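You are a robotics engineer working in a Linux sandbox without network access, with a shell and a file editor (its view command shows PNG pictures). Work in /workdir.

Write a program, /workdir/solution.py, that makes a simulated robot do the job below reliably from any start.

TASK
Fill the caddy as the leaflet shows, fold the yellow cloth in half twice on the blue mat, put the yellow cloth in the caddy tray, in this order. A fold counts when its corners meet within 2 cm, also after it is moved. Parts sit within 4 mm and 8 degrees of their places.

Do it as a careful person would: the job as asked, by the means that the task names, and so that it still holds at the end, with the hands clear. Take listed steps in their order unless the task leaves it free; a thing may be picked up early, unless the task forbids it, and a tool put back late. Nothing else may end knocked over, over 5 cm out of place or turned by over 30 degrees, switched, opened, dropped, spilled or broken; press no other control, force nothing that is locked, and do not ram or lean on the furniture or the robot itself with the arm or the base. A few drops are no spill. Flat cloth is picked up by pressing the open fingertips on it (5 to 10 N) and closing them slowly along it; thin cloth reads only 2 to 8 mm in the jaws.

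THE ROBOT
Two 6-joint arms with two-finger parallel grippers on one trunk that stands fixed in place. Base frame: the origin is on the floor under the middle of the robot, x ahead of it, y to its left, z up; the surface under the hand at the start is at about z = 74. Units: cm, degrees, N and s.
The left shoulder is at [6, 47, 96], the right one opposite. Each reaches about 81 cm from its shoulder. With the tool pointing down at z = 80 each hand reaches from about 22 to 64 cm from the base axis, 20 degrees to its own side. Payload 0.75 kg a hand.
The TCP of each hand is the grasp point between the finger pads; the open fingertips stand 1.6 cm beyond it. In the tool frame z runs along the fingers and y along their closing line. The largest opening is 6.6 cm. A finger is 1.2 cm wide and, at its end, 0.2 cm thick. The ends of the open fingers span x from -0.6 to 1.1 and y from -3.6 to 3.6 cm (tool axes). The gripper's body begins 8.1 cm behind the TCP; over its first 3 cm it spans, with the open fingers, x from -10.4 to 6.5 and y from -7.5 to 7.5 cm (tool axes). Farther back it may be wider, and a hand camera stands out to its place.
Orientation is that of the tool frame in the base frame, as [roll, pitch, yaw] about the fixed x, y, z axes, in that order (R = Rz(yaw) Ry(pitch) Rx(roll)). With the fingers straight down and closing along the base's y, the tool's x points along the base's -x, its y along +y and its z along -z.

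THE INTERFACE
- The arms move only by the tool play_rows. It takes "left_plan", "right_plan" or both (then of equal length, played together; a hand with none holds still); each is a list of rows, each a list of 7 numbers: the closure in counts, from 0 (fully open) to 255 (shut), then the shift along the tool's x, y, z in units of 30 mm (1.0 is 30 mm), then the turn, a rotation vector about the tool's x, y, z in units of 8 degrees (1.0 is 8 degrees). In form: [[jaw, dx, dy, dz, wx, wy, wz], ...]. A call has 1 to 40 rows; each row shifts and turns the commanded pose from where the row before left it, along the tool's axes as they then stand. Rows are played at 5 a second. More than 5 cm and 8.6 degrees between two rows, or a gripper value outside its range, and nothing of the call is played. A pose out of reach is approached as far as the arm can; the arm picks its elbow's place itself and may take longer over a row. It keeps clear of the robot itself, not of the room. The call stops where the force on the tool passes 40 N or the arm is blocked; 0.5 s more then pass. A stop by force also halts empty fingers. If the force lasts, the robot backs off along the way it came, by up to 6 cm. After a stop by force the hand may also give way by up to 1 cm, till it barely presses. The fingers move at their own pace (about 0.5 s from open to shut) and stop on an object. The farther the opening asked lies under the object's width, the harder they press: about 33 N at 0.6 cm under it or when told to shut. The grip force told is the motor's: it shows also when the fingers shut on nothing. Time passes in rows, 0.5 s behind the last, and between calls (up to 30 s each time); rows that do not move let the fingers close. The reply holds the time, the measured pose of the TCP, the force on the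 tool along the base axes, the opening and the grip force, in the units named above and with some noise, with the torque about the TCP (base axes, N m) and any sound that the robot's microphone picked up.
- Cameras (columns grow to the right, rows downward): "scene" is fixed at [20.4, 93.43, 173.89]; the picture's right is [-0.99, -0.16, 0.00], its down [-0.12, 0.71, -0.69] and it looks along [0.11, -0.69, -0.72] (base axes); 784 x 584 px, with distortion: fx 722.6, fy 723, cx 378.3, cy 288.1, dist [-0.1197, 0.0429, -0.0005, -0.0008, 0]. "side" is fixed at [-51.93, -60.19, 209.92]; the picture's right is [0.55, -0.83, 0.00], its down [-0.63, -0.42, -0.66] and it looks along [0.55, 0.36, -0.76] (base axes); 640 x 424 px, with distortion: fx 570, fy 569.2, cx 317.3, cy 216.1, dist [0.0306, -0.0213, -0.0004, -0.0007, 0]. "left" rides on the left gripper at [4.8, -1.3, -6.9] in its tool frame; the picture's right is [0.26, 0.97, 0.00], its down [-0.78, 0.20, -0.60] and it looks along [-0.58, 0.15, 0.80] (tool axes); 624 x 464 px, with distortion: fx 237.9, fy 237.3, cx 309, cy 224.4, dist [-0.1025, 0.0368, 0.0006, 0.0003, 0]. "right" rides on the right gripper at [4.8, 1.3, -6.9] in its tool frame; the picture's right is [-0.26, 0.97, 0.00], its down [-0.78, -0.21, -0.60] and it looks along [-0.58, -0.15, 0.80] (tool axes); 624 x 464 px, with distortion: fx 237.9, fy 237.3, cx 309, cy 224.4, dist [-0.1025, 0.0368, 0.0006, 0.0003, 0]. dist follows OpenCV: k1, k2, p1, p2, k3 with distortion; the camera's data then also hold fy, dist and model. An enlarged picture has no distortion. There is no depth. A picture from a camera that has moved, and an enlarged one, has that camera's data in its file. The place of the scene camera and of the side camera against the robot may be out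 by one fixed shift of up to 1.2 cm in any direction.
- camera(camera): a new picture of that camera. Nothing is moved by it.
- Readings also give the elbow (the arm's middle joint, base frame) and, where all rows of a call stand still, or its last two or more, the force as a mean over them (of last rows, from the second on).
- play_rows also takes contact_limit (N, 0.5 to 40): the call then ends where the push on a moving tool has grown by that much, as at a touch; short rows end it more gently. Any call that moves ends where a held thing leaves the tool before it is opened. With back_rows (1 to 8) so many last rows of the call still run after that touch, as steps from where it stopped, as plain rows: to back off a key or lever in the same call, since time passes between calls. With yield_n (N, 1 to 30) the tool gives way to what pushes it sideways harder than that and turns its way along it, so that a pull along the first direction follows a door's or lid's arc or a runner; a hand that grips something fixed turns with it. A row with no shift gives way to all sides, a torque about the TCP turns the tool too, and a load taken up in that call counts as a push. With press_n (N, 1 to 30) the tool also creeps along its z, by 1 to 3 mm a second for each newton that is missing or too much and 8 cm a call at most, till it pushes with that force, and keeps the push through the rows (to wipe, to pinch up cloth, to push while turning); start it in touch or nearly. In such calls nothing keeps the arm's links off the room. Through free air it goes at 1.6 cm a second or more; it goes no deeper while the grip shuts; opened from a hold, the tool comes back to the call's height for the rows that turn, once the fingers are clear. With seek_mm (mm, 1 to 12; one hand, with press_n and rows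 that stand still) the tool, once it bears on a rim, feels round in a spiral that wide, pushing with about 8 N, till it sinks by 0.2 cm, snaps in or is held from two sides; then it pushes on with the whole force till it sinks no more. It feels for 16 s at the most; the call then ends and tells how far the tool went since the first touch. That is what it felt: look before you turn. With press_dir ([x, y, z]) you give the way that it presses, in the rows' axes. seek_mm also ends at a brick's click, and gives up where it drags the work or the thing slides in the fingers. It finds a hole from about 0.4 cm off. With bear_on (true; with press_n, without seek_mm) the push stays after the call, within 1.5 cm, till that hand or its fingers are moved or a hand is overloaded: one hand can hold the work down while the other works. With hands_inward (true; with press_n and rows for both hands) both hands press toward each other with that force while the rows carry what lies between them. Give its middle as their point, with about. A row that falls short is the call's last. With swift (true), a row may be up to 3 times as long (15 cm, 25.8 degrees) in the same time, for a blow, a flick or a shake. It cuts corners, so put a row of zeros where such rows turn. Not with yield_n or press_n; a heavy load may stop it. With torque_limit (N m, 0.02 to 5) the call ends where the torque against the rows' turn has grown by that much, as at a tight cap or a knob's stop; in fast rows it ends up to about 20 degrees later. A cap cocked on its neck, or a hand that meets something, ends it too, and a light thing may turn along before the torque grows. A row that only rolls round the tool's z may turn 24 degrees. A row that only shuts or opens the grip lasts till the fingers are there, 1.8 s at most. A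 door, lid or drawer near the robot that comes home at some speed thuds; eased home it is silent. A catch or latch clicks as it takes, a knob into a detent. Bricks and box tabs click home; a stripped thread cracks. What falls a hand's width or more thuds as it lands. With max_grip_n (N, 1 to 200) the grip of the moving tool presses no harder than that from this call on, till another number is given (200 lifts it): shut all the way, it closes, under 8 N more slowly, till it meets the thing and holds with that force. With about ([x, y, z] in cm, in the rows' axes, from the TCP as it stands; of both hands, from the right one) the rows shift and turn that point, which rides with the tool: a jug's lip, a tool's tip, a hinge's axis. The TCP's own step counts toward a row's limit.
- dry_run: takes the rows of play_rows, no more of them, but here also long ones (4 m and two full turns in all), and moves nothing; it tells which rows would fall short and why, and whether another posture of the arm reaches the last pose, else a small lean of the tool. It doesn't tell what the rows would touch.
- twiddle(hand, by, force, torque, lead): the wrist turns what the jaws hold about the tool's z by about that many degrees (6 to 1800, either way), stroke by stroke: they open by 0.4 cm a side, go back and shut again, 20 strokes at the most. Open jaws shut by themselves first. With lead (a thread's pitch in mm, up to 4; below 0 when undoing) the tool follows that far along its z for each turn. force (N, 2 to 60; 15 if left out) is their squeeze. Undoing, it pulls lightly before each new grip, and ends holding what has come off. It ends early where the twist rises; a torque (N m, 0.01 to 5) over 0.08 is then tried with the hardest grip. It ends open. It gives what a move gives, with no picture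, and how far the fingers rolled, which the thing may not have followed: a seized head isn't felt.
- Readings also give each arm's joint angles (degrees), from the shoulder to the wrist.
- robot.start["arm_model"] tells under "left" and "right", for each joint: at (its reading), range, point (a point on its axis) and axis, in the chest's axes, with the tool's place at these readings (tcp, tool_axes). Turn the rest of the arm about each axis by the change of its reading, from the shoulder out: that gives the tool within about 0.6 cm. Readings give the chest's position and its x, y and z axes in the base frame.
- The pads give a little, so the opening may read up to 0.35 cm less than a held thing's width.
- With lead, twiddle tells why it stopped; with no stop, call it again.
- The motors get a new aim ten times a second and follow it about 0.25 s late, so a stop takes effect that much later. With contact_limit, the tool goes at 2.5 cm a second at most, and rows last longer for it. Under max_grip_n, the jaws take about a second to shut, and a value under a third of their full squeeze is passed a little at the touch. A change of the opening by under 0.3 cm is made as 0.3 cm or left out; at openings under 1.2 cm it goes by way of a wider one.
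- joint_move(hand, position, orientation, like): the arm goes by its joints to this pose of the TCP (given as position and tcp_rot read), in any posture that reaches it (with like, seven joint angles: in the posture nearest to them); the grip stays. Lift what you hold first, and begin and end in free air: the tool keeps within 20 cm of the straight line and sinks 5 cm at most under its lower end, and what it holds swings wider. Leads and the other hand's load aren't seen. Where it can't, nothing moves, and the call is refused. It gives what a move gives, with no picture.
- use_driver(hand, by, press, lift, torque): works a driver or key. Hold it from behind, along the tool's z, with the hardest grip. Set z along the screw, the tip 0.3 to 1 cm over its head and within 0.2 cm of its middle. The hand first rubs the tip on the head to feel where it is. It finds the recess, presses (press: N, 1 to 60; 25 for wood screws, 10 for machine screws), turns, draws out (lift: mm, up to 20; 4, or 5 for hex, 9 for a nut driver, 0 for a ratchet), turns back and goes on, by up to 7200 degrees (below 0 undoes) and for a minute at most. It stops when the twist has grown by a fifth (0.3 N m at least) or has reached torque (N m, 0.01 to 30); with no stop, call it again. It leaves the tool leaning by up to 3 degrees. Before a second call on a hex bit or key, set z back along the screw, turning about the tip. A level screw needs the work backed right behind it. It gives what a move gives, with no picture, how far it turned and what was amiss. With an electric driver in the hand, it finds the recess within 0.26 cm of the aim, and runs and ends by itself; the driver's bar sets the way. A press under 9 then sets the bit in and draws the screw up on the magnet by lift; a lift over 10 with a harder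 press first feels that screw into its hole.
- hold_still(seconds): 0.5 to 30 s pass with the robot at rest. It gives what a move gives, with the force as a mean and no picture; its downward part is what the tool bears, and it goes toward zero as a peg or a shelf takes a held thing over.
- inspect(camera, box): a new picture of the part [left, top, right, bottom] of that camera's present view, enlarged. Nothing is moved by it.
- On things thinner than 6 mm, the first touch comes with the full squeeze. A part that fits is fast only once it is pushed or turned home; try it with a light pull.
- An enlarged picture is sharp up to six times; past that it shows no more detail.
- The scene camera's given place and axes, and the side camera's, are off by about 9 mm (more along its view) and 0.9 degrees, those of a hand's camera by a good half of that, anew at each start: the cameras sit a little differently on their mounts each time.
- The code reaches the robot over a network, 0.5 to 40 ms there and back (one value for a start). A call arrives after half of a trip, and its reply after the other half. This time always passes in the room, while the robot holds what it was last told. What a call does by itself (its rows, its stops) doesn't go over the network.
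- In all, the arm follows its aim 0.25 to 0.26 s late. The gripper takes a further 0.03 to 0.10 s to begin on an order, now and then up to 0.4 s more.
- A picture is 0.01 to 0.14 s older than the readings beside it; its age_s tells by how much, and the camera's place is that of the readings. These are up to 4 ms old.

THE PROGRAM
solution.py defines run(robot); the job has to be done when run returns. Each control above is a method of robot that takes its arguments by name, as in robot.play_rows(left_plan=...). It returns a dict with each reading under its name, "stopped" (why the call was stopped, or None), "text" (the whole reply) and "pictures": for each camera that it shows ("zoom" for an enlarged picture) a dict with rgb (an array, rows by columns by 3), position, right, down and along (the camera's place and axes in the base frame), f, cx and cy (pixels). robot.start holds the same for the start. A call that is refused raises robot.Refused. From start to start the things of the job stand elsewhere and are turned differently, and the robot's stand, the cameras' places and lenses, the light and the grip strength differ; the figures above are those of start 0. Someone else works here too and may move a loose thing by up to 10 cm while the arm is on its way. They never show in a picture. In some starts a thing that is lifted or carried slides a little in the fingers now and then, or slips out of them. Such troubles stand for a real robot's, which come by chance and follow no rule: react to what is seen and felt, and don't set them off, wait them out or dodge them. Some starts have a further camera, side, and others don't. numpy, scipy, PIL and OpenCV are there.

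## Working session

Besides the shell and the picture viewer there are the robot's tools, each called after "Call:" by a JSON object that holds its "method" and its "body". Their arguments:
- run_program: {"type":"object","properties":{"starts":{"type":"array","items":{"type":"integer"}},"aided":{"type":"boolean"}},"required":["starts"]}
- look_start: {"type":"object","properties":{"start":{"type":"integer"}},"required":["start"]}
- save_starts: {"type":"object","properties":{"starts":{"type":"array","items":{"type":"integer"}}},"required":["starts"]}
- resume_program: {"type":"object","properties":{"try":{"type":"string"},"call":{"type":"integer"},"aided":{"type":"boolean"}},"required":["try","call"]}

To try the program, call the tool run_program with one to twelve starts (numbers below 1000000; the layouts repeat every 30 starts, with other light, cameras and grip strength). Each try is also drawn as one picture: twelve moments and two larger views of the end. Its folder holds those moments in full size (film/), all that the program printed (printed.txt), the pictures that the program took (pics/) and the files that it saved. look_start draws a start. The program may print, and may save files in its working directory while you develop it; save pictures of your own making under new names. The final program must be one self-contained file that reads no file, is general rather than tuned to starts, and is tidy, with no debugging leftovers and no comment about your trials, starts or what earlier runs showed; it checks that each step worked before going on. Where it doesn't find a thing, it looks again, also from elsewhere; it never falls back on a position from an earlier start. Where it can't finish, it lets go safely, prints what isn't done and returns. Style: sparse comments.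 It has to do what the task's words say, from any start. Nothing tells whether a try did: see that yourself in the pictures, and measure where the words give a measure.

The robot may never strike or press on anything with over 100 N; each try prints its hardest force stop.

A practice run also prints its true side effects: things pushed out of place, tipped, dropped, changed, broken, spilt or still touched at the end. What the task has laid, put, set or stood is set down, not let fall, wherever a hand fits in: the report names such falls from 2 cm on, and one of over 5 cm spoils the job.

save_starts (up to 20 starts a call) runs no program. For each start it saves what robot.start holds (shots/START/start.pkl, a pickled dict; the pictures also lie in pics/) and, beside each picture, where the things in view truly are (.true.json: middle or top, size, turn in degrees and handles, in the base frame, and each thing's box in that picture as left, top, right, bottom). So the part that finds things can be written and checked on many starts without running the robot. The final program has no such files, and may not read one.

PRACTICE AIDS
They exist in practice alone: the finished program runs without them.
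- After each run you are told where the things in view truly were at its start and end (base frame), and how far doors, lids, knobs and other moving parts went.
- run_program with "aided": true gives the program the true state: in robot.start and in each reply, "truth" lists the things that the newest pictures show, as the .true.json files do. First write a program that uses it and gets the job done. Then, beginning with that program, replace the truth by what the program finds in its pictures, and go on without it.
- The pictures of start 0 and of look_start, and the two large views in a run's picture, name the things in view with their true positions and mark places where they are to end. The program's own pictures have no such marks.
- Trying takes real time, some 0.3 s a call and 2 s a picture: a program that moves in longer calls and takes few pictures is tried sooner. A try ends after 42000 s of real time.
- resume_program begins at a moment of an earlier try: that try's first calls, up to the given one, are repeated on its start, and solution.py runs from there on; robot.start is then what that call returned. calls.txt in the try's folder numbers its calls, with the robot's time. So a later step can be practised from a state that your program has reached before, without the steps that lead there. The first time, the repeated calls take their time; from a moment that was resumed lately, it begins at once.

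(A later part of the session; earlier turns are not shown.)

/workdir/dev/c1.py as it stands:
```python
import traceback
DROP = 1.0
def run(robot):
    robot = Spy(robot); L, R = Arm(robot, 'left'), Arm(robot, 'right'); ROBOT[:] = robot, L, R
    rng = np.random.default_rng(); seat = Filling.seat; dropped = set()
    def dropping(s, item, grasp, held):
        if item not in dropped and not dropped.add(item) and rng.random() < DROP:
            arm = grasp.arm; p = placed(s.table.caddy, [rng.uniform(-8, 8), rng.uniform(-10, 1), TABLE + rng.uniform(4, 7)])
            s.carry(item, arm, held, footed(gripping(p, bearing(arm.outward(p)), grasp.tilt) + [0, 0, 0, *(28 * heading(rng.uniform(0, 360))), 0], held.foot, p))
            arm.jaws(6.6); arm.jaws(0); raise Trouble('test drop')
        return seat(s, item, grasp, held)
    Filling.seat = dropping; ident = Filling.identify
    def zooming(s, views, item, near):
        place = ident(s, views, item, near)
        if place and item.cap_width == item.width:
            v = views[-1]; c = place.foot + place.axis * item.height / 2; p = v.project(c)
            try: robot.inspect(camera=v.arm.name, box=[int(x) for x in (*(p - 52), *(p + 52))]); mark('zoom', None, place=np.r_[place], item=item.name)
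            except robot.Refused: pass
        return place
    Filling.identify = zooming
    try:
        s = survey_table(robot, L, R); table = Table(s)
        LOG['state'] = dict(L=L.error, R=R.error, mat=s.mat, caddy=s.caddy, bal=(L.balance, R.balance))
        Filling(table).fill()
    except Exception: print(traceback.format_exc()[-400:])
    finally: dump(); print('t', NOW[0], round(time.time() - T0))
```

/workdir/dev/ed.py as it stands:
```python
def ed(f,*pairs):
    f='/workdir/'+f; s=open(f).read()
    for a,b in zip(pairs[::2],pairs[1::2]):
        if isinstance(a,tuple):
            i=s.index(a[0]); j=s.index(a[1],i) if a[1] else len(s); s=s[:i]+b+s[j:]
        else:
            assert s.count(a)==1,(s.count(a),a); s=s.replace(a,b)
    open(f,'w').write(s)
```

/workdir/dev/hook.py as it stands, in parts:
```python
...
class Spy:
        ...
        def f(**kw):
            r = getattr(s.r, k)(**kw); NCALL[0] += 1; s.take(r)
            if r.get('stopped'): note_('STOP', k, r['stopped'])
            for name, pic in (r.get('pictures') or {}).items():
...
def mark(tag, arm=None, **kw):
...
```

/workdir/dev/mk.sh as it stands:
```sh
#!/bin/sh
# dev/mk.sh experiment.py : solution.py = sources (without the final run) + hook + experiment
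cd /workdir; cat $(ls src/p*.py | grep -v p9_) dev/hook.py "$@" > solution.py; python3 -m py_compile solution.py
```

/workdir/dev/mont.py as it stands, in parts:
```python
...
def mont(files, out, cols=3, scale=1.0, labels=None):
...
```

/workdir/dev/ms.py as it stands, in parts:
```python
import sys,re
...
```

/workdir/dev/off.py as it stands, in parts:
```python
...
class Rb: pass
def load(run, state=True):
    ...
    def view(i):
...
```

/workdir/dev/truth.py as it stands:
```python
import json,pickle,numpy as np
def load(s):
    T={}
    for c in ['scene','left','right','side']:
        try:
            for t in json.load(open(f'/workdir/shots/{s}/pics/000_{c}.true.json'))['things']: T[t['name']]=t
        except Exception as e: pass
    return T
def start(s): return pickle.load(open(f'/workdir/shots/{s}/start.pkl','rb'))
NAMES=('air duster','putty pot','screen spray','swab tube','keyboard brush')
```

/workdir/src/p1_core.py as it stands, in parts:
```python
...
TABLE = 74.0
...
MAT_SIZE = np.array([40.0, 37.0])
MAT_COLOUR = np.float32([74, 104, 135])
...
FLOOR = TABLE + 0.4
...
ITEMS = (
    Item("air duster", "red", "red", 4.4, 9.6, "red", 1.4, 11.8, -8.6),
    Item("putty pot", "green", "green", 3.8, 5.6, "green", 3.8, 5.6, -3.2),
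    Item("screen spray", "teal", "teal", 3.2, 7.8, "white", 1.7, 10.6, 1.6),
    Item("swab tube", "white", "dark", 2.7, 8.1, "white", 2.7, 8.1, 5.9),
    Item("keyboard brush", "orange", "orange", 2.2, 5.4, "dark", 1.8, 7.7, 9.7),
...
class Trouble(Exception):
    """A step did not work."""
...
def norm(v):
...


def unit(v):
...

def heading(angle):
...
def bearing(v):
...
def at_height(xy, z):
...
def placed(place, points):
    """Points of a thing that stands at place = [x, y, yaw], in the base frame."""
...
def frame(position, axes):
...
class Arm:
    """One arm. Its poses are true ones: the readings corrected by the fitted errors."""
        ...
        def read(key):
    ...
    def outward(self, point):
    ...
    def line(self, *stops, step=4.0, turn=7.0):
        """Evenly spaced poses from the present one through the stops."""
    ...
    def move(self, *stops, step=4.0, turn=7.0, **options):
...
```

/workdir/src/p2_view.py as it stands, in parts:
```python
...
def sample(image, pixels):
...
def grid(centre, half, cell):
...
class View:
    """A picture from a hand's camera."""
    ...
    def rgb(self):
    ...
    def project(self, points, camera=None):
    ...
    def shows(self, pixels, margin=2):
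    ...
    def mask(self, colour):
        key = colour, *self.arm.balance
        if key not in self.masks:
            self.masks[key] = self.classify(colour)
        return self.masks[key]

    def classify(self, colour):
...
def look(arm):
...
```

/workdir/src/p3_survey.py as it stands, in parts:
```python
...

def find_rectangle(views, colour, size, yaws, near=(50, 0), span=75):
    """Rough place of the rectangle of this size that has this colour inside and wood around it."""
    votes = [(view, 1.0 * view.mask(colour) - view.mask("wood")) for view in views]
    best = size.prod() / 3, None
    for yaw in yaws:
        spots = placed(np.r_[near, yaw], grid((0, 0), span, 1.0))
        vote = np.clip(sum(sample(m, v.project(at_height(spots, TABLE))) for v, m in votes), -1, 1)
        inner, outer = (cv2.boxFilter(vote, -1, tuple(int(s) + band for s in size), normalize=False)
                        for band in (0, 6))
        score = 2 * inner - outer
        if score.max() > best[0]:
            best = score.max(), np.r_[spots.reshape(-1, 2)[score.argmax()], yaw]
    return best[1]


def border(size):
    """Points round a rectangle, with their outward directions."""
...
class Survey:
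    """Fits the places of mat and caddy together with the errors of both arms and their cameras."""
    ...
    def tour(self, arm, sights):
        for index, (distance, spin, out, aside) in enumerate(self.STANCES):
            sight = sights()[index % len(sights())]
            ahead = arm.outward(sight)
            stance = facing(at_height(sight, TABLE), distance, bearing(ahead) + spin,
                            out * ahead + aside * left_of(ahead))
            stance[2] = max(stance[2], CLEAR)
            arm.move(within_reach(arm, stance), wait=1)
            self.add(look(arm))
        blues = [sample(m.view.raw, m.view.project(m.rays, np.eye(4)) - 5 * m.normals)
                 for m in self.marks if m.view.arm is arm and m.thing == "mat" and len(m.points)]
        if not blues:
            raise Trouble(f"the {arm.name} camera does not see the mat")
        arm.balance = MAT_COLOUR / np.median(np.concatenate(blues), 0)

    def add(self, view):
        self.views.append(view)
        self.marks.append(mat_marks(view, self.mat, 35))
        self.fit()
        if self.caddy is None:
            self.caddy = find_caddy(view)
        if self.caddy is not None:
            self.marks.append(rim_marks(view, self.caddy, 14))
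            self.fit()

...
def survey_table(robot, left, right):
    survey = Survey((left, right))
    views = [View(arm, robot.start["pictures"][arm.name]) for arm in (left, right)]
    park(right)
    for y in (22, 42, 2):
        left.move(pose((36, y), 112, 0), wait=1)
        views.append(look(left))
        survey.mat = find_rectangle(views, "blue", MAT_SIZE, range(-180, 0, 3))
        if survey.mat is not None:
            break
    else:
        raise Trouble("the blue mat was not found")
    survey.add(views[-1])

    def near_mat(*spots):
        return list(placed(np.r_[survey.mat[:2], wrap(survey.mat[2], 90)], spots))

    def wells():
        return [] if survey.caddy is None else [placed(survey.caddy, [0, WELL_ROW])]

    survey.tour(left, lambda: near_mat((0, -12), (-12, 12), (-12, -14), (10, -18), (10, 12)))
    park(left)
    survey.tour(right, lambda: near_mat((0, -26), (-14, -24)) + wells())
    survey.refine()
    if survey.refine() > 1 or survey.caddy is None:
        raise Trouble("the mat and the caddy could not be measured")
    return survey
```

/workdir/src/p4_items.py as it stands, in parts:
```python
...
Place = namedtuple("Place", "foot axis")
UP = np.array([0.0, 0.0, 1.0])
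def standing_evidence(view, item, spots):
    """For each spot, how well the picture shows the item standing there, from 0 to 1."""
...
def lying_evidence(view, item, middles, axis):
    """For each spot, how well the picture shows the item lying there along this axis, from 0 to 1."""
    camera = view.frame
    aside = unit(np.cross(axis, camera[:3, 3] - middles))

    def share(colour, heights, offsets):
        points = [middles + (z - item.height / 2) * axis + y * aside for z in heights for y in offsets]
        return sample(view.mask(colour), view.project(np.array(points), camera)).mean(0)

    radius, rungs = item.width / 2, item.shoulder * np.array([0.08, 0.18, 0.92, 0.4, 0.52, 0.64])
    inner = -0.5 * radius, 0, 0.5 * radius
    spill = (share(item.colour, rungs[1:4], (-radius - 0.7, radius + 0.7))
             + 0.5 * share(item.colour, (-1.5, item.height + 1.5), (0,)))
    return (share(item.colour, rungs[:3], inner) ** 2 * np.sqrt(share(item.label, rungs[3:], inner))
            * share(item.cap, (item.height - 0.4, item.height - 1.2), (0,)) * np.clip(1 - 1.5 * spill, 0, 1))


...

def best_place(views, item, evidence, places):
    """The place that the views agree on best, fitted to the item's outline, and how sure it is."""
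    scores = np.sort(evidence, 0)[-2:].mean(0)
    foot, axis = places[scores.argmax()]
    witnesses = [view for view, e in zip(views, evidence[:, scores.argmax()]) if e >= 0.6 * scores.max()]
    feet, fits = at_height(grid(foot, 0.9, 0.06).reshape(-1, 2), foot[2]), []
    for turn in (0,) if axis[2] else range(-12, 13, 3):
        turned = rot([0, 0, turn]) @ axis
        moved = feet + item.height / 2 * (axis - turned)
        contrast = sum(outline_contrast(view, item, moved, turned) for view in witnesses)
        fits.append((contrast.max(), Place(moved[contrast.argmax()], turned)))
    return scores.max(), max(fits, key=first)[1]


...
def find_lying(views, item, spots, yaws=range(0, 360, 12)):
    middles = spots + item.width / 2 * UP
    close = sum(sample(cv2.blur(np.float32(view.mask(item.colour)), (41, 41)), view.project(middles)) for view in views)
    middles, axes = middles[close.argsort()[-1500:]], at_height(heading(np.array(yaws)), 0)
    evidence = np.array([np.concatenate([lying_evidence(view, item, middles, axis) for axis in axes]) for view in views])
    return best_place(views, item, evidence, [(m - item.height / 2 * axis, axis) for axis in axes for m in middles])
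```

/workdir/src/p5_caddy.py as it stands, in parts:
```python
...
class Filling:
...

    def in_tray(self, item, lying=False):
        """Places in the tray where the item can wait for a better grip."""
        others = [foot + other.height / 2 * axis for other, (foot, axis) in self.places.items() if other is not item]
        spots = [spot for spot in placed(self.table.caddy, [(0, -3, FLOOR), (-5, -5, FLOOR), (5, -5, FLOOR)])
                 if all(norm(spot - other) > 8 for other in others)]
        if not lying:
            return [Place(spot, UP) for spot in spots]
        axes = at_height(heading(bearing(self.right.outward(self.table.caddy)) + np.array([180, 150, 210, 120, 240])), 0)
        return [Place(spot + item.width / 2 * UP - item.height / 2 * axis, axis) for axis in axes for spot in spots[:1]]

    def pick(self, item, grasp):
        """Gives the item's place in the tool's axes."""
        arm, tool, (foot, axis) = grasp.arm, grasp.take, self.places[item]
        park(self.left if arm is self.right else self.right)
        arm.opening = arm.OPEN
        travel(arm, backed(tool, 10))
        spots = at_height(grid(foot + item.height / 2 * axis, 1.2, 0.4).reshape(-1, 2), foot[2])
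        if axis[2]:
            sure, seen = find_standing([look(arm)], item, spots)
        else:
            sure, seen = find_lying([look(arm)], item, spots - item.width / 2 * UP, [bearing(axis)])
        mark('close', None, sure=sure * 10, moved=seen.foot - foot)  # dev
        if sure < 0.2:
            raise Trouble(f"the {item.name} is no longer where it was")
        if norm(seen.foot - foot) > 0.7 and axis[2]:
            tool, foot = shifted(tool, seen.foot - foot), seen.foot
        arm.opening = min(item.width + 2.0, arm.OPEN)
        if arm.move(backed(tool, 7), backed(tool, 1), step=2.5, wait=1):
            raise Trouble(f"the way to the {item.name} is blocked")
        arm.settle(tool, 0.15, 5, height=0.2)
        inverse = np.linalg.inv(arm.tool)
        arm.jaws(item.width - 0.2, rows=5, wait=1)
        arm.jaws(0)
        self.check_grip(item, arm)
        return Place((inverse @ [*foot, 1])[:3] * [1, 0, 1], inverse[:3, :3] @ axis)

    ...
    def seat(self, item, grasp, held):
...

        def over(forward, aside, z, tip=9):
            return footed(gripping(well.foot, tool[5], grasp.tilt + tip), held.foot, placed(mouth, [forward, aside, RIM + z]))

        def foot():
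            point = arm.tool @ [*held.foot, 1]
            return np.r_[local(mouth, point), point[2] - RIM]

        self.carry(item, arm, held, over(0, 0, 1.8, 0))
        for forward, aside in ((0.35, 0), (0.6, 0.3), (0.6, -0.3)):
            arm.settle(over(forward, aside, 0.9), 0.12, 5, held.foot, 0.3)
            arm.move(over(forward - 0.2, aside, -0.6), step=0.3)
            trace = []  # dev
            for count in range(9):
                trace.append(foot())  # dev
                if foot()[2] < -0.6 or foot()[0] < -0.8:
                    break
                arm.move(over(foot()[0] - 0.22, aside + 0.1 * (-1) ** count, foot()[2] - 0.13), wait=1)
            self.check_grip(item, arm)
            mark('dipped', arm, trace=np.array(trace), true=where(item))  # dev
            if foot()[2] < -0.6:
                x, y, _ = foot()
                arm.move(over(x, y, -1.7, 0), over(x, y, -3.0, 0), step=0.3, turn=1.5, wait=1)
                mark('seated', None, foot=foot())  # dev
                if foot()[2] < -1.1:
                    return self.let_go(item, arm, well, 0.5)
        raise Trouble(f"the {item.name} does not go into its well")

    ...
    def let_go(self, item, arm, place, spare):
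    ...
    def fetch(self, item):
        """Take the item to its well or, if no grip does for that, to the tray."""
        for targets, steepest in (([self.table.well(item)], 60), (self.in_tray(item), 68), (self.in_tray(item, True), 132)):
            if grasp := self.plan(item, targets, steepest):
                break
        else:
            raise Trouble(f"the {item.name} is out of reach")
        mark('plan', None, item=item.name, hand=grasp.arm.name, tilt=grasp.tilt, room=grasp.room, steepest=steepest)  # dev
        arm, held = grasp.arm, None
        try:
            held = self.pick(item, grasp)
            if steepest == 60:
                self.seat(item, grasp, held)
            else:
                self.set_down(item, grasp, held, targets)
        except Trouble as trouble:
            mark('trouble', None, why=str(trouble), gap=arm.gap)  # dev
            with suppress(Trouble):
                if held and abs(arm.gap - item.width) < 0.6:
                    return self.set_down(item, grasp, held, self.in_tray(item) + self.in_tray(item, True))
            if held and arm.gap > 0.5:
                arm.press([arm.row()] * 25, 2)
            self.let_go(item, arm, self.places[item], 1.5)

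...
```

```bash
cd /workdir && cat dev/mont.py | head -20; python3 - <<'E'
exec(open('/workdir/dev/off.py').read())
ims=[cv2.resize(cv2.imread(f'/workdir/shots/{s}/pics/000_left.png'),(148,110),interpolation=cv2.INTER_AREA) for s in range(30)]
D=load('051_start1'); ims+=[cv2.resize(cv2.imread(f),(148,110),interpolation=cv2.INTER_AREA) for f in D['files'][1:3]]
mont(ims,'/workdir/view/a.png',8,1,[str(i) for i in range(32)])
E
```

```text
import sys, cv2, numpy as np
def mont(files, out, cols=3, scale=1.0, labels=None):
    ims=[]
    for i,f in enumerate(files):
        im=cv2.imread(f) if isinstance(f,str) else f.copy()
        if scale!=1: im=cv2.resize(im,None,fx=scale,fy=scale,interpolation=cv2.INTER_AREA if scale<1 else cv2.INTER_CUBIC)
        lab = labels[i] if labels else (f[-40:] if isinstance(f,str) else str(i))
        cv2.putText(im,lab,(4,14),cv2.FONT_HERSHEY_SIMPLEX,0.45,(0,0,0),3); cv2.putText(im,lab,(4,14),cv2.FONT_HERSHEY_SIMPLEX,0.45,(255,255,255),1)
        ims.append(im)
    h=max(i.shape[0] for i in ims); w=max(i.shape[1] for i in ims)
    rows=(len(ims)+cols-1)//cols
    M=np.zeros((rows*h,cols*w,3),np.uint8)
    for k,im in enumerate(ims):
        r,c=divmod(k,cols); M[r*h:r*h+im.shape[0],c*w:c*w+im.shape[1]]=im
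    cv2.imwrite(out,M)
if __name__=='__main__':
    mont(sys.argv[4:],sys.argv[1],int(sys.argv[2]),float(sys.argv[3]))
```

View /workdir/view/a.png

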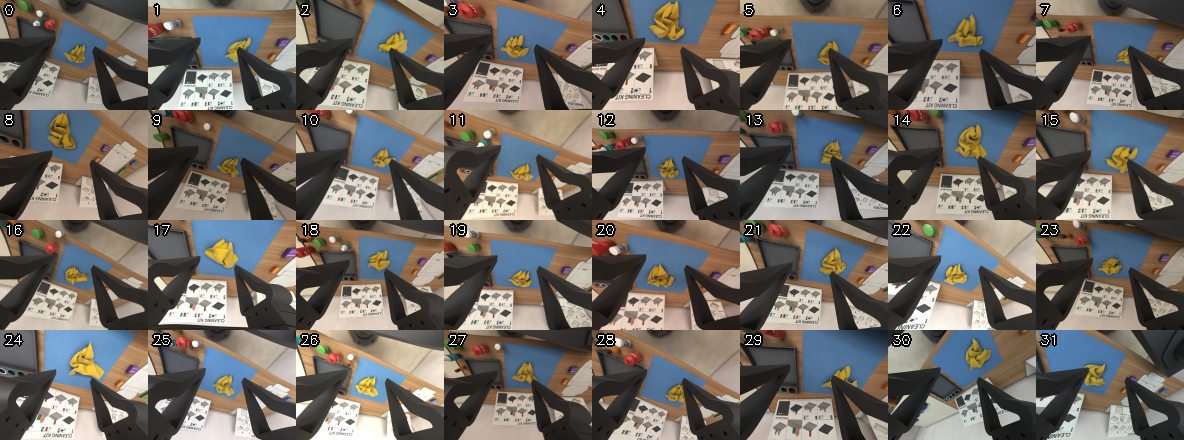

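```bash
cd /workdir && cat > dev/t12.py <<'E'
exec(open('/workdir/dev/off.py').read())
D=load('051_start1'); st=TR.start(1); rb=Rb(); rb.start=st; A=[Arm(rb,n) for n in ('left','right')]
vs=[View(a,st['pictures'][a.name]) for a in A]+[D['view'](0)]
mat=find_rectangle(vs,'blue',MAT_SIZE,range(-180,0,3)); print(mat)
S=Survey((D['arms']['left'],D['arms']['right'])); S.mat=mat
for i in range(4):
    v=D['view'](i); S.add(v); print(len(S.marks[-1].points),S.mat,v.mask('wood').mean(),v.mask('blue').mean())
E
python3 dev/t12.py
```

```text
[ 46.82  15.71 -75.  ]
0 [ 46.82  15.71 -75.  ] 0.013183162024756853 0.1171322391688771
8 [ 46.82  15.71 -75.  ] 0.009456509725906278 0.13403169208664897
0 [ 46.82  15.71 -75.  ] 0.005001105216622458 0.17741835212201593
2 [ 46.82  15.71 -75.  ] 0.027392103227232536 0.14836842396109637
```

```bash
cd /workdir && cat > dev/t13.py <<'E'
exec(open('/workdir/dev/off.py').read())
out=[]
for s in range(30):
    st=TR.start(s); T=TR.load(s); rb=Rb(); rb.start=st; m=T['blue mat']; mat=np.r_[m.get('top',m.get('centre'))[:2],m['yaw']]
    for n in ('left','right'):
        v=View(Arm(rb,n),st['pictures'][n]); p,o=border(MAT_SIZE); r=[]
        for d in (-3,3):
            px=v.project(placed(mat,at_height(p+d*heading(o),TABLE))); c=sample(v.raw,px[v.shows(px)]); c=c[np.ptp(c,axis=1)>25]; c=c[(c[:,2]>c[:,0])==(d<0)]
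            l=np.log(np.median(c,0)+8) if len(c)>5 else np.full(3,np.nan); r+=[l[0]-l[1],l[2]-l[1],np.exp(l[1])]
        out.append(r+[s])
out=np.array(out); print(np.nanmean(out,0),np.nanstd(out,0),np.nanmin(out,0),np.nanmax(out,0),sep='\n'); print(out[2:4]); w=out[:,3]+.45*out[:,4]; print(np.sort(w)[:8]); d=out[:,3:5]-out[:,:2]; print(np.nanmean(d,0),np.nanstd(d,0))
D=load('051_start1'); v=D['view'](0); print(D['files'][0], v.raw.reshape(-1,3).mean(0), np.asarray(TR.start(1)['pictures']['left']['rgb']).reshape(-1,3).mean(0))
E
python3 dev/t13.py
```

```text
[ -0.32   0.25 118.43   0.3   -0.29 106.62  14.5 ]
[ 0.03  0.03 18.23  0.12  0.07 23.24  8.66]
[-0.43  0.19 87.81  0.1  -0.39 64.06  0.  ]
[ -0.23   0.32 176.1    0.69  -0.11 168.87  29.  ]
[[ -0.43   0.31 135.12   0.19  -0.26 129.77   1.  ]
 [ -0.35   0.29 108.88    nan    nan    nan   1.  ]]
[-0.04  0.03  0.07  0.08  0.08  0.08  0.08  0.08]
[ 0.62 -0.54] [0.11 0.06]
/workdir/runs/051_start1/pics/003_left.png [107.34 109.67 107.27] [115.77 118.79 117.53]
```

```bash
cd /workdir && python3 - <<'E'
import sys; sys.path.insert(0,'dev')
from ed import ed
ed('src/p3_survey.py',
("        blues = [sample(","    def add("),"\n",
"        self.views.append(view)\n","        self.views.append(view)\n        balance_colours([seen for seen in self.views if seen.arm is view.arm])\n",
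"def find_rectangle(",'''def balance_colours(views):
    """Take the camera's colour cast from the way it shows the mat."""
    blues = np.concatenate([view.raw[view.mask("blue")] for view in views])
    if len(blues) > 8000:
        views[0].arm.balance = np.round(MAT_COLOUR / np.median(blues, 0), 2)


def find_rectangle(''',
"        views.append(look(left))\n","        views.append(look(left))\n        balance_colours(views[2:])\n")
ed('src/p2_view.py',"""        key = colour, *self.arm.balance
        if key not in self.masks:
            self.masks[key] = self.classify(colour)
        return self.masks[key]""","""        if self.masks.get(colour, (None,))[0] is not self.arm.balance:
            self.masks[colour] = self.arm.balance, self.classify(colour)
        return self.masks[colour][1]""")
ed('src/p3_survey.py',"np.round(MAT_COLOUR / np.median(blues, 0), 2)","MAT_COLOUR / np.median(blues, 0)")
E
python3 dev/t12.py; dev/mk.sh dev/c1.py
```

```text
[ 46.82  15.71 -75.  ]
140 [ 48.63  17.83 -75.71] 0.21051613616268788 0.11384767351900972
8 [ 48.52  18.44 -75.56] 0.16568233311229 0.13066423519009726
0 [ 48.47  17.91 -76.17] 0.16699823165340408 0.1737365992484527
2 [ 48.3   18.06 -75.42] 0.1736640694076039 0.14324988947833775
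```

Call:
{"method": "run_program", "body": {"starts": [1], "aided": true}}

```text
start 1: the program ran to its end; ended at 120 s after 76 calls; force stops 0; side effects: none; picture: runs/052_start1/film.png
truly, at the start (base frame, cm): air duster middle [43.4, -20.6, 79.9], turned -82.0 degrees; putty pot middle [45.1, -33.1, 76.8], turned -88.0 degrees; screen spray middle [52.8, -33.4, 79.3], turned 40.0 degrees; swab tube middle [39.1, -12.0, 78.0], turned -59.0 degrees; keyboard brush middle [43.0, -28.3, 77.8], turned 9.0 degrees; yellow cloth middle [47.4, 23.9, 76.2], its own corners [[37.0, 26.2, 75.0], [43.4, 20.9, 74.3], [56.2, 17.1, 74.4], [48.8, 34.7, 74.3]], 23% lying open; blue mat top [48.1, 17.8, 74.2], turned -76.0 degrees; caddy middle [61.5, -14.9, 75.5], turned -76.0 degrees
truly, at the end (base frame, cm): air duster middle [61.2, -22.0, 76.6], turned -100.0 degrees; putty pot middle [45.1, -33.1, 76.8], turned -88.0 degrees; screen spray middle [52.8, -33.4, 79.3], turned 40.0 degrees; swab tube middle [39.1, -12.0, 78.0], turned -59.0 degrees; keyboard brush middle [43.0, -28.3, 77.8], turned 9.0 degrees; yellow cloth middle [47.4, 23.9, 76.2], its own corners [[37.0, 26.2, 75.0], [43.4, 20.9, 74.3], [56.2, 17.1, 74.4], [48.8, 34.7, 74.3]], 23% lying open; blue mat top [48.1, 17.8, 74.2], turned -76.0 degrees; caddy tray top [57.0, -16.6, 74.4], turned -76.0 degrees; caddy middle [59.9, -15.9, 75.5], turned -76.0 degrees; fan carton middle [34.5, 48.9, 75.2], turned -69.0 degrees; white spares box right front ear middle [27.8, 56.2, 74.1], turned to -0.0 degrees (shut 90.0, open 0.0); white spares box right side middle [37.3, 58.5, 74.1], turned to 0.0 degrees (shut 90.0, open 0.0); paste carton middle [46.0, 52.3, 75.1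], turned 8.0 degrees; white spares box front wall middle [25.0, 68.1, 74.1], turned to -0.0 degrees (shut 90.0, open 0.0); white spares box wall top middle [22.6, 67.5, 74.1], turned to -0.0 degrees (shut 90.0, open 0.0); white spares box right back ear middle [46.5, 60.9, 74.1], turned to 0.0 degrees (shut 90.0, open 0.0)
truly, parts that move: white spares box right front ear turns from 90 (shut) to 0 (open) degrees: -0 at the start, -0 to -0 on the way, -0 at the end; white spares box right side turns from 90 (shut) to 0 (open) degrees: 0 at the start, 0 to 0 on the way, 0 at the end; white spares box right lid wing turns from 90 (shut) to 0 (open) degrees: 0 at the start, 0 to 0 on the way, 0 at the end; white spares box right back ear turns from 90 (shut) to 0 (open) degrees: 0 at the start, 0 to 0 on the way, 0 at the end; white spares box front wall turns from 90 (shut) to 0 (open) degrees: -0 at the start, -0 to -0 on the way, -0 at the end; white spares box wall top turns from 90 (shut) to 0 (open) degrees: -0 at the start, -0 to -0 on the way, -0 at the end; white spares box inner wall turns from 90 (shut) to 0 (open) degrees: 0 at the start, 0 to 0 on the way, 0 at the end; white spares box back wall turns from 90 (shut) to 0 (open) degrees: -0 at the start, -0 to -0 on the way, -0 at the end
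Traceback (most recent call last):
  File "solution.py", line 1814, in run
    Filling(table).fill()
    ~~~~~~~~~~~~~~~~~~~^^
  File "solution.py", line 1104, in fill
    self.fetch(item)
    ~~~~~~~~~~^^^^^^
  File "solution.py", line 1060, in fetch
    raise Trouble(f"the {item.name} is out of reach")
<run_path>.Trouble: the air duster is out of reach

t 119.8 113
```

```bash
cd /workdir && python3 dev/ms.py 052 '(?!overview|zoom|carry).*' | sed 's/ c \[.*//; s/^1.0 //; s/item=[a-z]* //' | cut -c1-200 | head -60
```

```text
wall v21 gap=0.4 way=[-1.7,-1.2] tool=[59.8,-27.4,76.5,0.0,0.0,14.4]
identify v24 duster sure=[0.0,0.0,10.0,2.9] place=[43.7,-20.5,74.0,0.0,0.0,1.0] true=[43.4,-20.6,79.9,0.0]
plan v24 duster hand=right tilt=52 room=0.6 steepest=60
close v25 sure=10.0 moved=[-1.0,0.0,0.0]
trouble v25 why=test drop gap=0.0
identify v28 duster sure=[0.0,0.0,5.0,10.0] place=[55.6,-20.9,76.6,1.0,-0.2,0.0] true=[61.2,-22.0,76.6,90.0]
```

```bash
cd /workdir && sed -i 's/051_start1/052_start1/; s/range(4)/range(6)/' dev/t12.py && python3 dev/t12.py; ls runs/051_start1/pics | head -20 | paste -sd' '; python3 - <<'E'
import sys; sys.path.insert(0,'dev')
from ed import ed
ed('src/p5_caddy.py',
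("    def in_tray","    def pick"),
'''    def in_tray(self, item, turns=()):
        """Places in the tray where the item can wait for a better grip: upright, or lying so turned from the arm."""
        others = [foot + other.height / 2 * axis for other, (foot, axis) in self.places.items() if other is not item]
        spots = [spot for spot in placed(self.table.caddy, [(3.5, -5, FLOOR), (-3.5, -5, FLOOR), (3.5, 0, FLOOR)])
                 if all(norm(spot - other) > 8 for other in others)]
        axes = at_height(heading(bearing(self.right.outward(self.table.caddy)) + np.array(turns)), 0)
        return ([Place(spot + item.width / 2 * UP - item.height / 2 * axis, axis) for axis in axes for spot in spots]
                or [Place(spot, UP) for spot in spots])

''',
("        if norm(seen.foot - foot) > 0.7","        arm.opening = min(item.width + 2.0"),"",
"(self.in_tray(item), 68), (self.in_tray(item, True), 132)):","(self.in_tray(item), 68),\n                                  (self.in_tray(item, (150, -150, 120, -120)), 132), (self.in_tray(item, (80, -80, 40, -40)), 132)):",
"self.in_tray(item) + self.in_tray(item, True)","self.in_tray(item) + self.in_tray(item, range(0, 360, 45))")
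E
dev/mk.sh dev/c1.py
```

```text
[ 48.5  17.2 -75. ]
140 [ 48.39  18.13 -75.63] 0.2106232040229885 0.11409980106100796
8 [ 48.61  17.83 -76.77] 0.1697370965959328 0.13229097590627764
0 [ 48.52  18.08 -75.53] 0.15226085875331566 0.19393788682581786
2 [ 48.15  18.14 -75.37] 0.1692052110963749 0.14813701923076922
8 [ 48.07  18.26 -75.21] 0.07047137488947834 0.2283653846153846
0 [ 48.07  18.26 -75.2 ] 0.15775240384615385 0.0
000_left.json 000_left.png 000_right.json 000_right.png 000_scene.json 000_scene.png 000_side.json 000_side.png 003_left.json 003_left.png 006_left.json 006_left.png 008_left.json 008_left.png 011_left.json 011_left.png 013_left.json 013_left.png 016_left.json 016_left.png
```

Call:
{"method": "run_program", "body": {"starts": [1], "aided": true}}

```text
start 1: the program ran to its end; ended at 698 s after 464 calls; force stops 0; side effects: none; picture: runs/053_start1/film.png
truly, at the start (base frame, cm): air duster middle [43.4, -20.6, 79.9], turned -82.0 degrees; putty pot middle [45.1, -33.1, 76.8], turned -88.0 degrees; screen spray middle [52.8, -33.4, 79.3], turned 40.0 degrees; swab tube middle [39.1, -12.0, 78.0], turned -59.0 degrees; keyboard brush middle [43.0, -28.3, 77.8], turned 9.0 degrees; yellow cloth middle [47.4, 23.9, 76.2], its own corners [[37.0, 26.2, 75.0], [43.4, 20.9, 74.3], [56.2, 17.1, 74.4], [48.8, 34.7, 74.3]], 23% lying open; blue mat top [48.1, 17.8, 74.2], turned -76.0 degrees; caddy middle [61.5, -14.9, 75.5], turned -76.0 degrees
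truly, at the end (base frame, cm): air duster middle [67.1, -5.8, 80.3], turned -77.0 degrees; putty pot middle [68.2, -11.2, 77.2], turned -141.0 degrees; screen spray middle [69.5, -15.8, 79.7], turned 8.0 degrees; swab tube middle [70.4, -19.9, 78.4], turned -167.0 degrees; keyboard brush middle [49.8, -27.6, 76.3], turned 173.0 degrees; yellow cloth middle [47.4, 23.9, 76.2], its own corners [[37.0, 26.2, 75.0], [43.4, 20.9, 74.3], [56.2, 17.1, 74.4], [48.8, 34.7, 74.3]], 23% lying open; blue mat top [48.1, 17.8, 74.2], turned -76.0 degrees; caddy tray top [56.0, -17.4, 74.4], turned -76.0 degrees; fan carton middle [34.5, 48.9, 75.2], turned -69.0 degrees; white spares box right front ear middle [27.8, 56.2, 74.1], turned to -0.0 degrees (shut 90.0, open 0.0); caddy middle [59.0, -16.6, 75.5], turned -76.0 degrees; white spares box right side middle [37.3, 58.5, 74.1], turned to 0.0 degrees (shut 90.0, open 0.0); paste carton middle [46.0, 52.3, 75.1], turned 8.0 degrees; white spares box front wall middle [25.0, 68.1, 74.1], turned to -0.0 degrees (shut 90.0, open 0.0); white spares box wall top middle [22.6, 67.5, 74.1], turned to -0.0 degrees (shut 90.0, open 0.0); white spares box right back ear middle [46.5, 60.9, 74.1], turned to 0.0 degrees (shut 90.0, open 0.0)
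truly, parts that move: white spares box right front ear turns from 90 (shut) to 0 (open) degrees: -0 at the start, -0 to -0 on the way, -0 at the end; white spares box right side turns from 90 (shut) to 0 (open) degrees: 0 at the start, 0 to 0 on the way, 0 at the end; white spares box right lid wing turns from 90 (shut) to 0 (open) degrees: 0 at the start, 0 to 0 on the way, 0 at the end; white spares box right back ear turns from 90 (shut) to 0 (open) degrees: 0 at the start, 0 to 0 on the way, 0 at the end; white spares box front wall turns from 90 (shut) to 0 (open) degrees: -0 at the start, -0 to -0 on the way, -0 at the end; white spares box wall top turns from 90 (shut) to 0 (open) degrees: -0 at the start, -0 to -0 on the way, -0 at the end; white spares box inner wall turns from 90 (shut) to 0 (open) degrees: 0 at the start, 0 to 0 on the way, 0 at the end; white spares box back wall turns from 90 (shut) to 0 (open) degrees: -0 at the start, -0 to -0 on the way, -0 at the end
Traceback (most recent call last):
  File "solution.py", line 1812, in run
    Filling(table).fill()
    ~~~~~~~~~~~~~~~~~~~^^
  File "solution.py", line 1104, in fill
    raise Trouble(f"the {item.name} is not in its well")
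<run_path>.Trouble: the keyboard brush is not in its well

t 698.4 610
```

```bash
cd /workdir && python3 dev/ms.py 053 '(?!overview|zoom|carry).*' | sed 's/ c \[.*//; s/^1.0 //; s/item=[a-z]* //; s/\.0\([],]\)/\1/g' | cut -c1-200 | head -80
```

```text
wall v21 gap=0.4 way=[-1.7,-1.2] tool=[59.8,-27.4,76.5,0,0,14.4]
identify v24 duster sure=[0,0,10,3.2] place=[43.6,-20.5,74,0,0,1] true=[43.4,-20.6,79.9,0]
plan v24 duster hand=right tilt=52 room=0.6 steepest=60
close v25 sure=10.0 moved=[-0.1,0,0]
trouble v25 why=test drop gap=0.0
identify v28 duster sure=[1.3,0,8.2,5] place=[55,-13.3,74.4,0,0,1] true=[54.8,-13.6,80.3,0]
plan v28 duster hand=right tilt=52 room=0.6 steepest=60
close v29 sure=7.6 moved=[-0.1,-0.1,0]
dipped v30 trace=[[0.4,-0,0.3],[0.1,0.2,0],[-0.2,-0.2,-0.6]] true=[67.3,-5.7,82.2,8]
seated v30 foot=[0.7,-0.2,-0.1]
dipped v31 trace=[[0.5,0.4,0.3],[0.3,0.5,0.1],[-0,-0,-0.5],[-0.1,0.1,-0.5],[-0.4,0.3,-0.6]] true=[66.9,-5.4,82.3,14]
seated v31 foot=[0.7,0.4,-0.2]
dipped v32 trace=[[0.6,-0.3,-0],[0.2,-0.1,-0.4],[-0.2,-0.2,-0.6],[-0.5,-0.2,-0.9]] true=[67.1,-5.8,82,13]
seated v32 foot=[0.6,-0.4,-0.2]
trouble v32 why=the air duster does not go into its well gap=4.3
identify v35 duster sure=[0,0,5,10] place=[66,-20.9,76.6,-1,0.3,0] true=[60.2,-19.5,76.6,90]
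plan v35 duster hand=right tilt=56 room=0.6 steepest=60
close v36 sure=10.0 moved=[1.3,-0.7,0]
dipped v37 trace=[[0.5,0.1,0.2],[0.3,0.2,0.1],[0.1,-0.2,-0.4],[-0.2,-0.1,-0.8]] true=[67.3,-5.9,82.1,10]
seated v37 foot=[0.6,0.1,-0.1]
dipped v38 trace=[[0.8,0.4,0.4],[0.5,0.4,0.2],[0.1,0.3,-0.4],[0,0.2,-0.4],[-0.4,0.2,-0.9]] true=[67,-5.6,82,10]
seated v38 foot=[0.9,0.3,-0.1]
dipped v39 trace=[[0.5,-0.2,0.4],[0.3,-0.2,0.1],[-0,-0.2,-0.4],[-0.2,-0.2,-0.4],[-0.5,-0.3,-0.8]] true=[67.1,-6.1,82.1,11]
seated v39 foot=[0.5,-0.6,-0.1]
trouble v39 why=the air duster does not go into its well gap=4.3
identify v42 duster sure=[0,0,4.2,10] place=[58.3,-26,76.6,-0.5,0.9,0] true=[55.4,-20.9,76.6,90]
plan v42 duster hand=right tilt=60 room=0.6 steepest=60
close v43 sure=10.0 moved=[0.7,-1.2,0]
dipped v44 trace=[[0.5,0.2,0.6],[0.1,0.1,0.1],[-0,-0.1,-0.2],[-0.4,-0.1,-0.5],[-0.5,-0,-0.6]] true=[66.9,-6.2,82.1,9]
seated v44 foot=[0.6,-0,0.1]
dipped v45 trace=[[0.5,0.4,0.1],[0.4,0.3,-0.1],[0.2,0.3,-0.1],[0,0.3,-0.1],[-0.2,0.3,-0.2],[-0.4,0.3,-0.2],[-1,0.3,-1.2]] true=[66.5,-6,81.5,9]
seated v45 foot=[-0.6,0.2,-2.3]
identify v48 duster sure=[10,3.5,2.7,3.9] place=[67.8,-5.5,74.4,0,0,1] true=[67.6,-5.6,80.3,0]
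identify v51 pot sure=[0,0,10,8.9] place=[45.3,-32.9,74,0,0,1] true=[45.1,-33.1,76.8,0]
plan v52 pot hand=right tilt=52 room=0.4 steepest=60
close v53 sure=10.0 moved=[-0,-0.1,0]
trouble v53 why=test drop gap=0.0
identify v56 pot sure=[0.1,0,10,8.8] place=[52,-11.4,74.4,0,0,1] true=[51.8,-11.6,77.2,0]
plan v57 pot hand=right tilt=52 room=0.4 steepest=60
close v58 sure=10.0 moved=[-0.2,-0.2,0]
dipped v59 trace=[[0.3,-0.1,-0.1],[0.1,0.1,-0.7]] true=[68.7,-11,79.1,8]
seated v59 foot=[0,0.2,-1.9]
identify v62 pot sure=[10,7.2,0.3,3.1] place=[68.7,-10.7,74.4,0,0,1] true=[68.5,-10.9,77.2,0]
identify v66 spray sure=[0,0,9.3,1.7] place=[53,-33.2,74,0,0,1] true=[52.8,-33.4,79.3,0]
plan v66 spray hand=right tilt=36 room=0.4 steepest=60
close v67 sure=10.0 moved=[0,0,0]
trouble v67 why=test drop gap=0.0
identify v70 spray sure=[0,0.9,4.1,10] place=[55.2,-25.4,76,0.9,0.5,0] true=[59.7,-23.2,76,90]
plan v70 spray hand=right tilt=92 room=0.2 steepest=132
close v71 sure=10.0 moved=[-0.1,-0.1,0]
identify v74 spray sure=[3.3,2.2,3.5,10] place=[60.9,-21.4,76,-1,0.1,0] true=[55.4,-21.2,76,90]
plan v74 spray hand=right tilt=56 room=0.4 steepest=60
close v75 sure=10.0 moved=[0.1,0.1,0]
dipped v76 trace=[[0.3,-0.1,0.2],[-0.1,0.1,-0.6]] true=[69.3,-16.2,81.6,8]
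seated v76 foot=[0.2,-0,-1.3]
identify v79 spray sure=[10,6.7,1.5,2.7] place=[69.9,-15.3,74.4,0,0,1] true=[69.8,-15.5,79.7,0]
identify v82 tube sure=[0,0.4,9.2,0.6] place=[39.3,-11.9,74,0,0,1] true=[39.1,-12,78,0]
plan v83 tube hand=right tilt=48 room=0.3 steepest=60
close v84 sure=10.0 moved=[-0.1,-0,0]
trouble v84 why=test drop gap=0.0
identify v87 tube sure=[0,1.8,4.1,7.3] place=[57.9,-17.8,75.8,-1,-0.1,0] true=[53.6,-18.1,75.8,90]
plan v88 tube hand=right tilt=60 room=0.2 steepest=60
close v89 sure=9.399999618530273 moved=[-0,-0.1,0]
dipped v90 trace=[[0.3,-0.1,0.3],[-0,0.1,-0.4],[-0.1,-0,-0.1],[-0.4,0.2,-0.7]] true=[70.1,-20.5,80.3,9]
seated v90 foot=[-0.2,0.1,-2.4]
identify v93 tube sure=[10,5.7,3.8,0.4] place=[70.7,-19.7,74.4,0,0,1] true=[70.4,-19.9,78.4,0]
identify v97 brush sure=[0,0,6.9,3.1] place=[43.1,-28.2,74,0,0,1] true=[43,-28.3,77.8,0]
plan v97 brush hand=right tilt=56 room=0.2 steepest=60
close v98 sure=8.8 moved=[-0.4,-0.4,0]
trouble v98 why=test drop gap=0.0
identify v101 brush sure=[0,0,6.3,9.8] place=[50.7,-23.7,75.5,-0.1,-1,0] true=[49.8,-27.6,76.3,76]
plan v101 brush hand=right tilt=-44 room=-0.2 steepest=60
close v102 sure=1.2000000476837158 moved=[-0,0.3,0]
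trouble v102 why=the keyboard brush is no longer where it was gap=6.6
identify v105 brush sure=[0,0,5.7,9.6] place=[50.7,-23.7,75.5,-0.1,-1,0] true=[49.8,-27.6,76.3,76]
plan v105 brush hand=right tilt=-44 room=-0.3 steepest=60
close v106 sure=1.2000000476837158 moved=[-0.1,0.3,0]
trouble v106 why=the keyboard brush is no longer where it was gap=6.6
identify v109 brush sure=[0,0,6,9.5] place=[50.7,-23.8,75.5,-0.1,-1,0] true=[49.8,-27.6,76.3,76]
plan v109 brush hand=right tilt=-44 room=-0.3 steepest=60
```

```bash
cd /workdir && cat > dev/zm.py <<'E'
exec(open('/workdir/dev/off.py').read())
ims=[];tags=[]
for run in sorted(glob.glob('/workdir/runs/'+sys.argv[1]+'*')):
    D=load(run.split('/')[-1])
    for m in D['marks']:
        if m['tag']=='zoom' and (len(sys.argv)>2 or not m['place'][5]):
            v=D['view'](m['view']); it=[i for i in ITEMS if i.name==m['item']][0]; foot,axis=m['place'][:3],m['place'][3:]
            side=unit(np.cross(axis,v.frame[:3,3]-foot)); near=np.cross(side,axis)
            a=heading(np.linspace(-80,80,120))*it.width/2; z=np.linspace(it.height+1,-1,240)
            ims.append(np.uint8(sample(cv2.imread(v.file),v.project(foot+z[:,None,None]*axis+a@[near,side])))); tags.append(run[-2:]+' %d'%m['view'])
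            for zz in (0,it.height/2,it.height): cv2.line(ims[-1],(0,int(np.abs(z-zz).argmin())),(8,int(np.abs(z-zz).argmin())),(0,0,255))
mont(ims,'/workdir/view/a.png',10,1,tags)
E
python3 dev/zm.py 053 all
```

```text
(no output)
```

View /workdir/view/a.png

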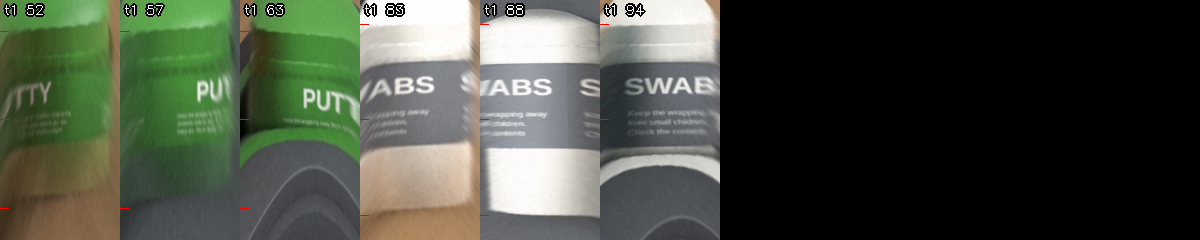

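```bash
cd /workdir
python3 - <<'E'
import sys; sys.path.insert(0,'dev')
from ed import ed
ed('src/p4_items.py',
"def best_place(",'''def print_contrast(view, item, place):
    """How much the band where the label's title should be differs from the plain body."""
    aside = unit(np.cross(place.axis, view.frame[:3, 3] - place.foot))
    front = item.width / 2 * heading(np.arange(-55, 56, 5)) @ [np.cross(aside, place.axis), aside]
    heights = item.shoulder * np.array([0.12, 0.88, 0.61, 0.65, 0.69, 0.73])
    blue = sample(view.rgb[..., 2], view.project(place.foot + front + heights[:, None, None] * place.axis))
    return np.abs(blue[2:] - blue[:2].mean(0)).mean()


def best_place(''',
"    return best_place(views, item, evidence, [(m - item.height / 2 * axis, axis) for axis in axes for m in middles])\n",
'''    sure, place = best_place(views, item, evidence, [(m - item.height / 2 * axis, axis) for axis in axes for m in middles])
    if item.cap_width == item.width:
        turned = Place(place.foot + item.height * place.axis, -place.axis)
        place = max(place, turned, key=lambda option: sum(print_contrast(view, item, option) for view in views))
    return sure, place
''',"[0.08, 0.18, 0.92, 0.4, 0.52, 0.64]","[0.08, 0.22, 0.92, 0.42, 0.55, 0.74]")
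ed('src/p5_caddy.py',
("        spots = at_height(grid(foot + item.height","        arm.opening = min(item.width + 2.0"),
'''        spots = at_height(grid(foot, 0.8, 0.4).reshape(-1, 2), foot[2])
        if axis[2] and standing_evidence(look(arm), item, spots).max() < 0.15:
            raise Trouble(f"the {item.name} no longer stands where it stood")
''',
("            if foot()[2] < -0.6:\n                x, y","        raise Trouble(f\"the {item.name} does not go"),
'''            for tip in (9, 8, 6, 4, 2, 2):
                if -2.3 < foot()[2] < -0.4:
                    arm.move(over(*foot() - [0.1, 0, 0.5], tip), step=0.25, wait=1)
                    trace.append(foot())  # dev
            mark('seated', None, trace=np.array(trace[count + 1:]))  # dev
            if foot()[2] < -1.3:
                return self.let_go(item, arm, well, 0.5)
''',"over(0, 0, 1.8, 0))","over(0, 0, 1.8, 5))")
E
sed -i 's/DROP = 1.0/DROP = 0.4/; s/Filling.identify = zooming/pass/' dev/c1.py; dev/mk.sh dev/c1.py
cat > dev/cs.py <<'E'
exec(open('/workdir/dev/off.py').read())
# one line per run: caddy events
for run in sorted(glob.glob('/workdir/runs/'+sys.argv[1]+'*')):
    if not os.path.exists(run+'/log.pkl'): continue
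    D=pickle.load(open(run+'/log.pkl','rb')); s=''; name=None
    for m in D['marks']:
        t=m['tag']
        if t=='identify':
            it=[i for i in ITEMS if i.name==m['item']][0]; k=m['sure'].argmax()
            if name!=it.name: name=it.name; s+=' |'+name.split()[1][:3]
            e=norm(m['place'][:3]+m['place'][3:]*it.height/2-m['true'][:3])
            s+=' '+('WRSL'[k] if m['sure'][k]>3 else '?')+('!%.0f(v%d)'%(e,m['view']) if e>1.7 or m['sure'][k]<=3 else '')
        if t=='plan': s+=' %s%d%s'%(m['hand'][0],m['tilt'],{60:'',68:'s',132:'l'}[m['steepest']])
        if t=='dipped': s+=' d%d'%len(m['trace'])
        if t=='seated' and len(m['trace']): s+='/%.1f'%-m['trace'][-1][2]
        if t=='trouble': s+=' <%s>'%m['why'].split()[-1]
        if t=='overview' and (m['fits']==0 or norm(m['moved'][:2])>1): s+=' {%d,%.1f}'%(m['fits'],norm(m['moved'][:2]))
    print(run.split('start')[-1],s)
E
```

```text
(no output)
```

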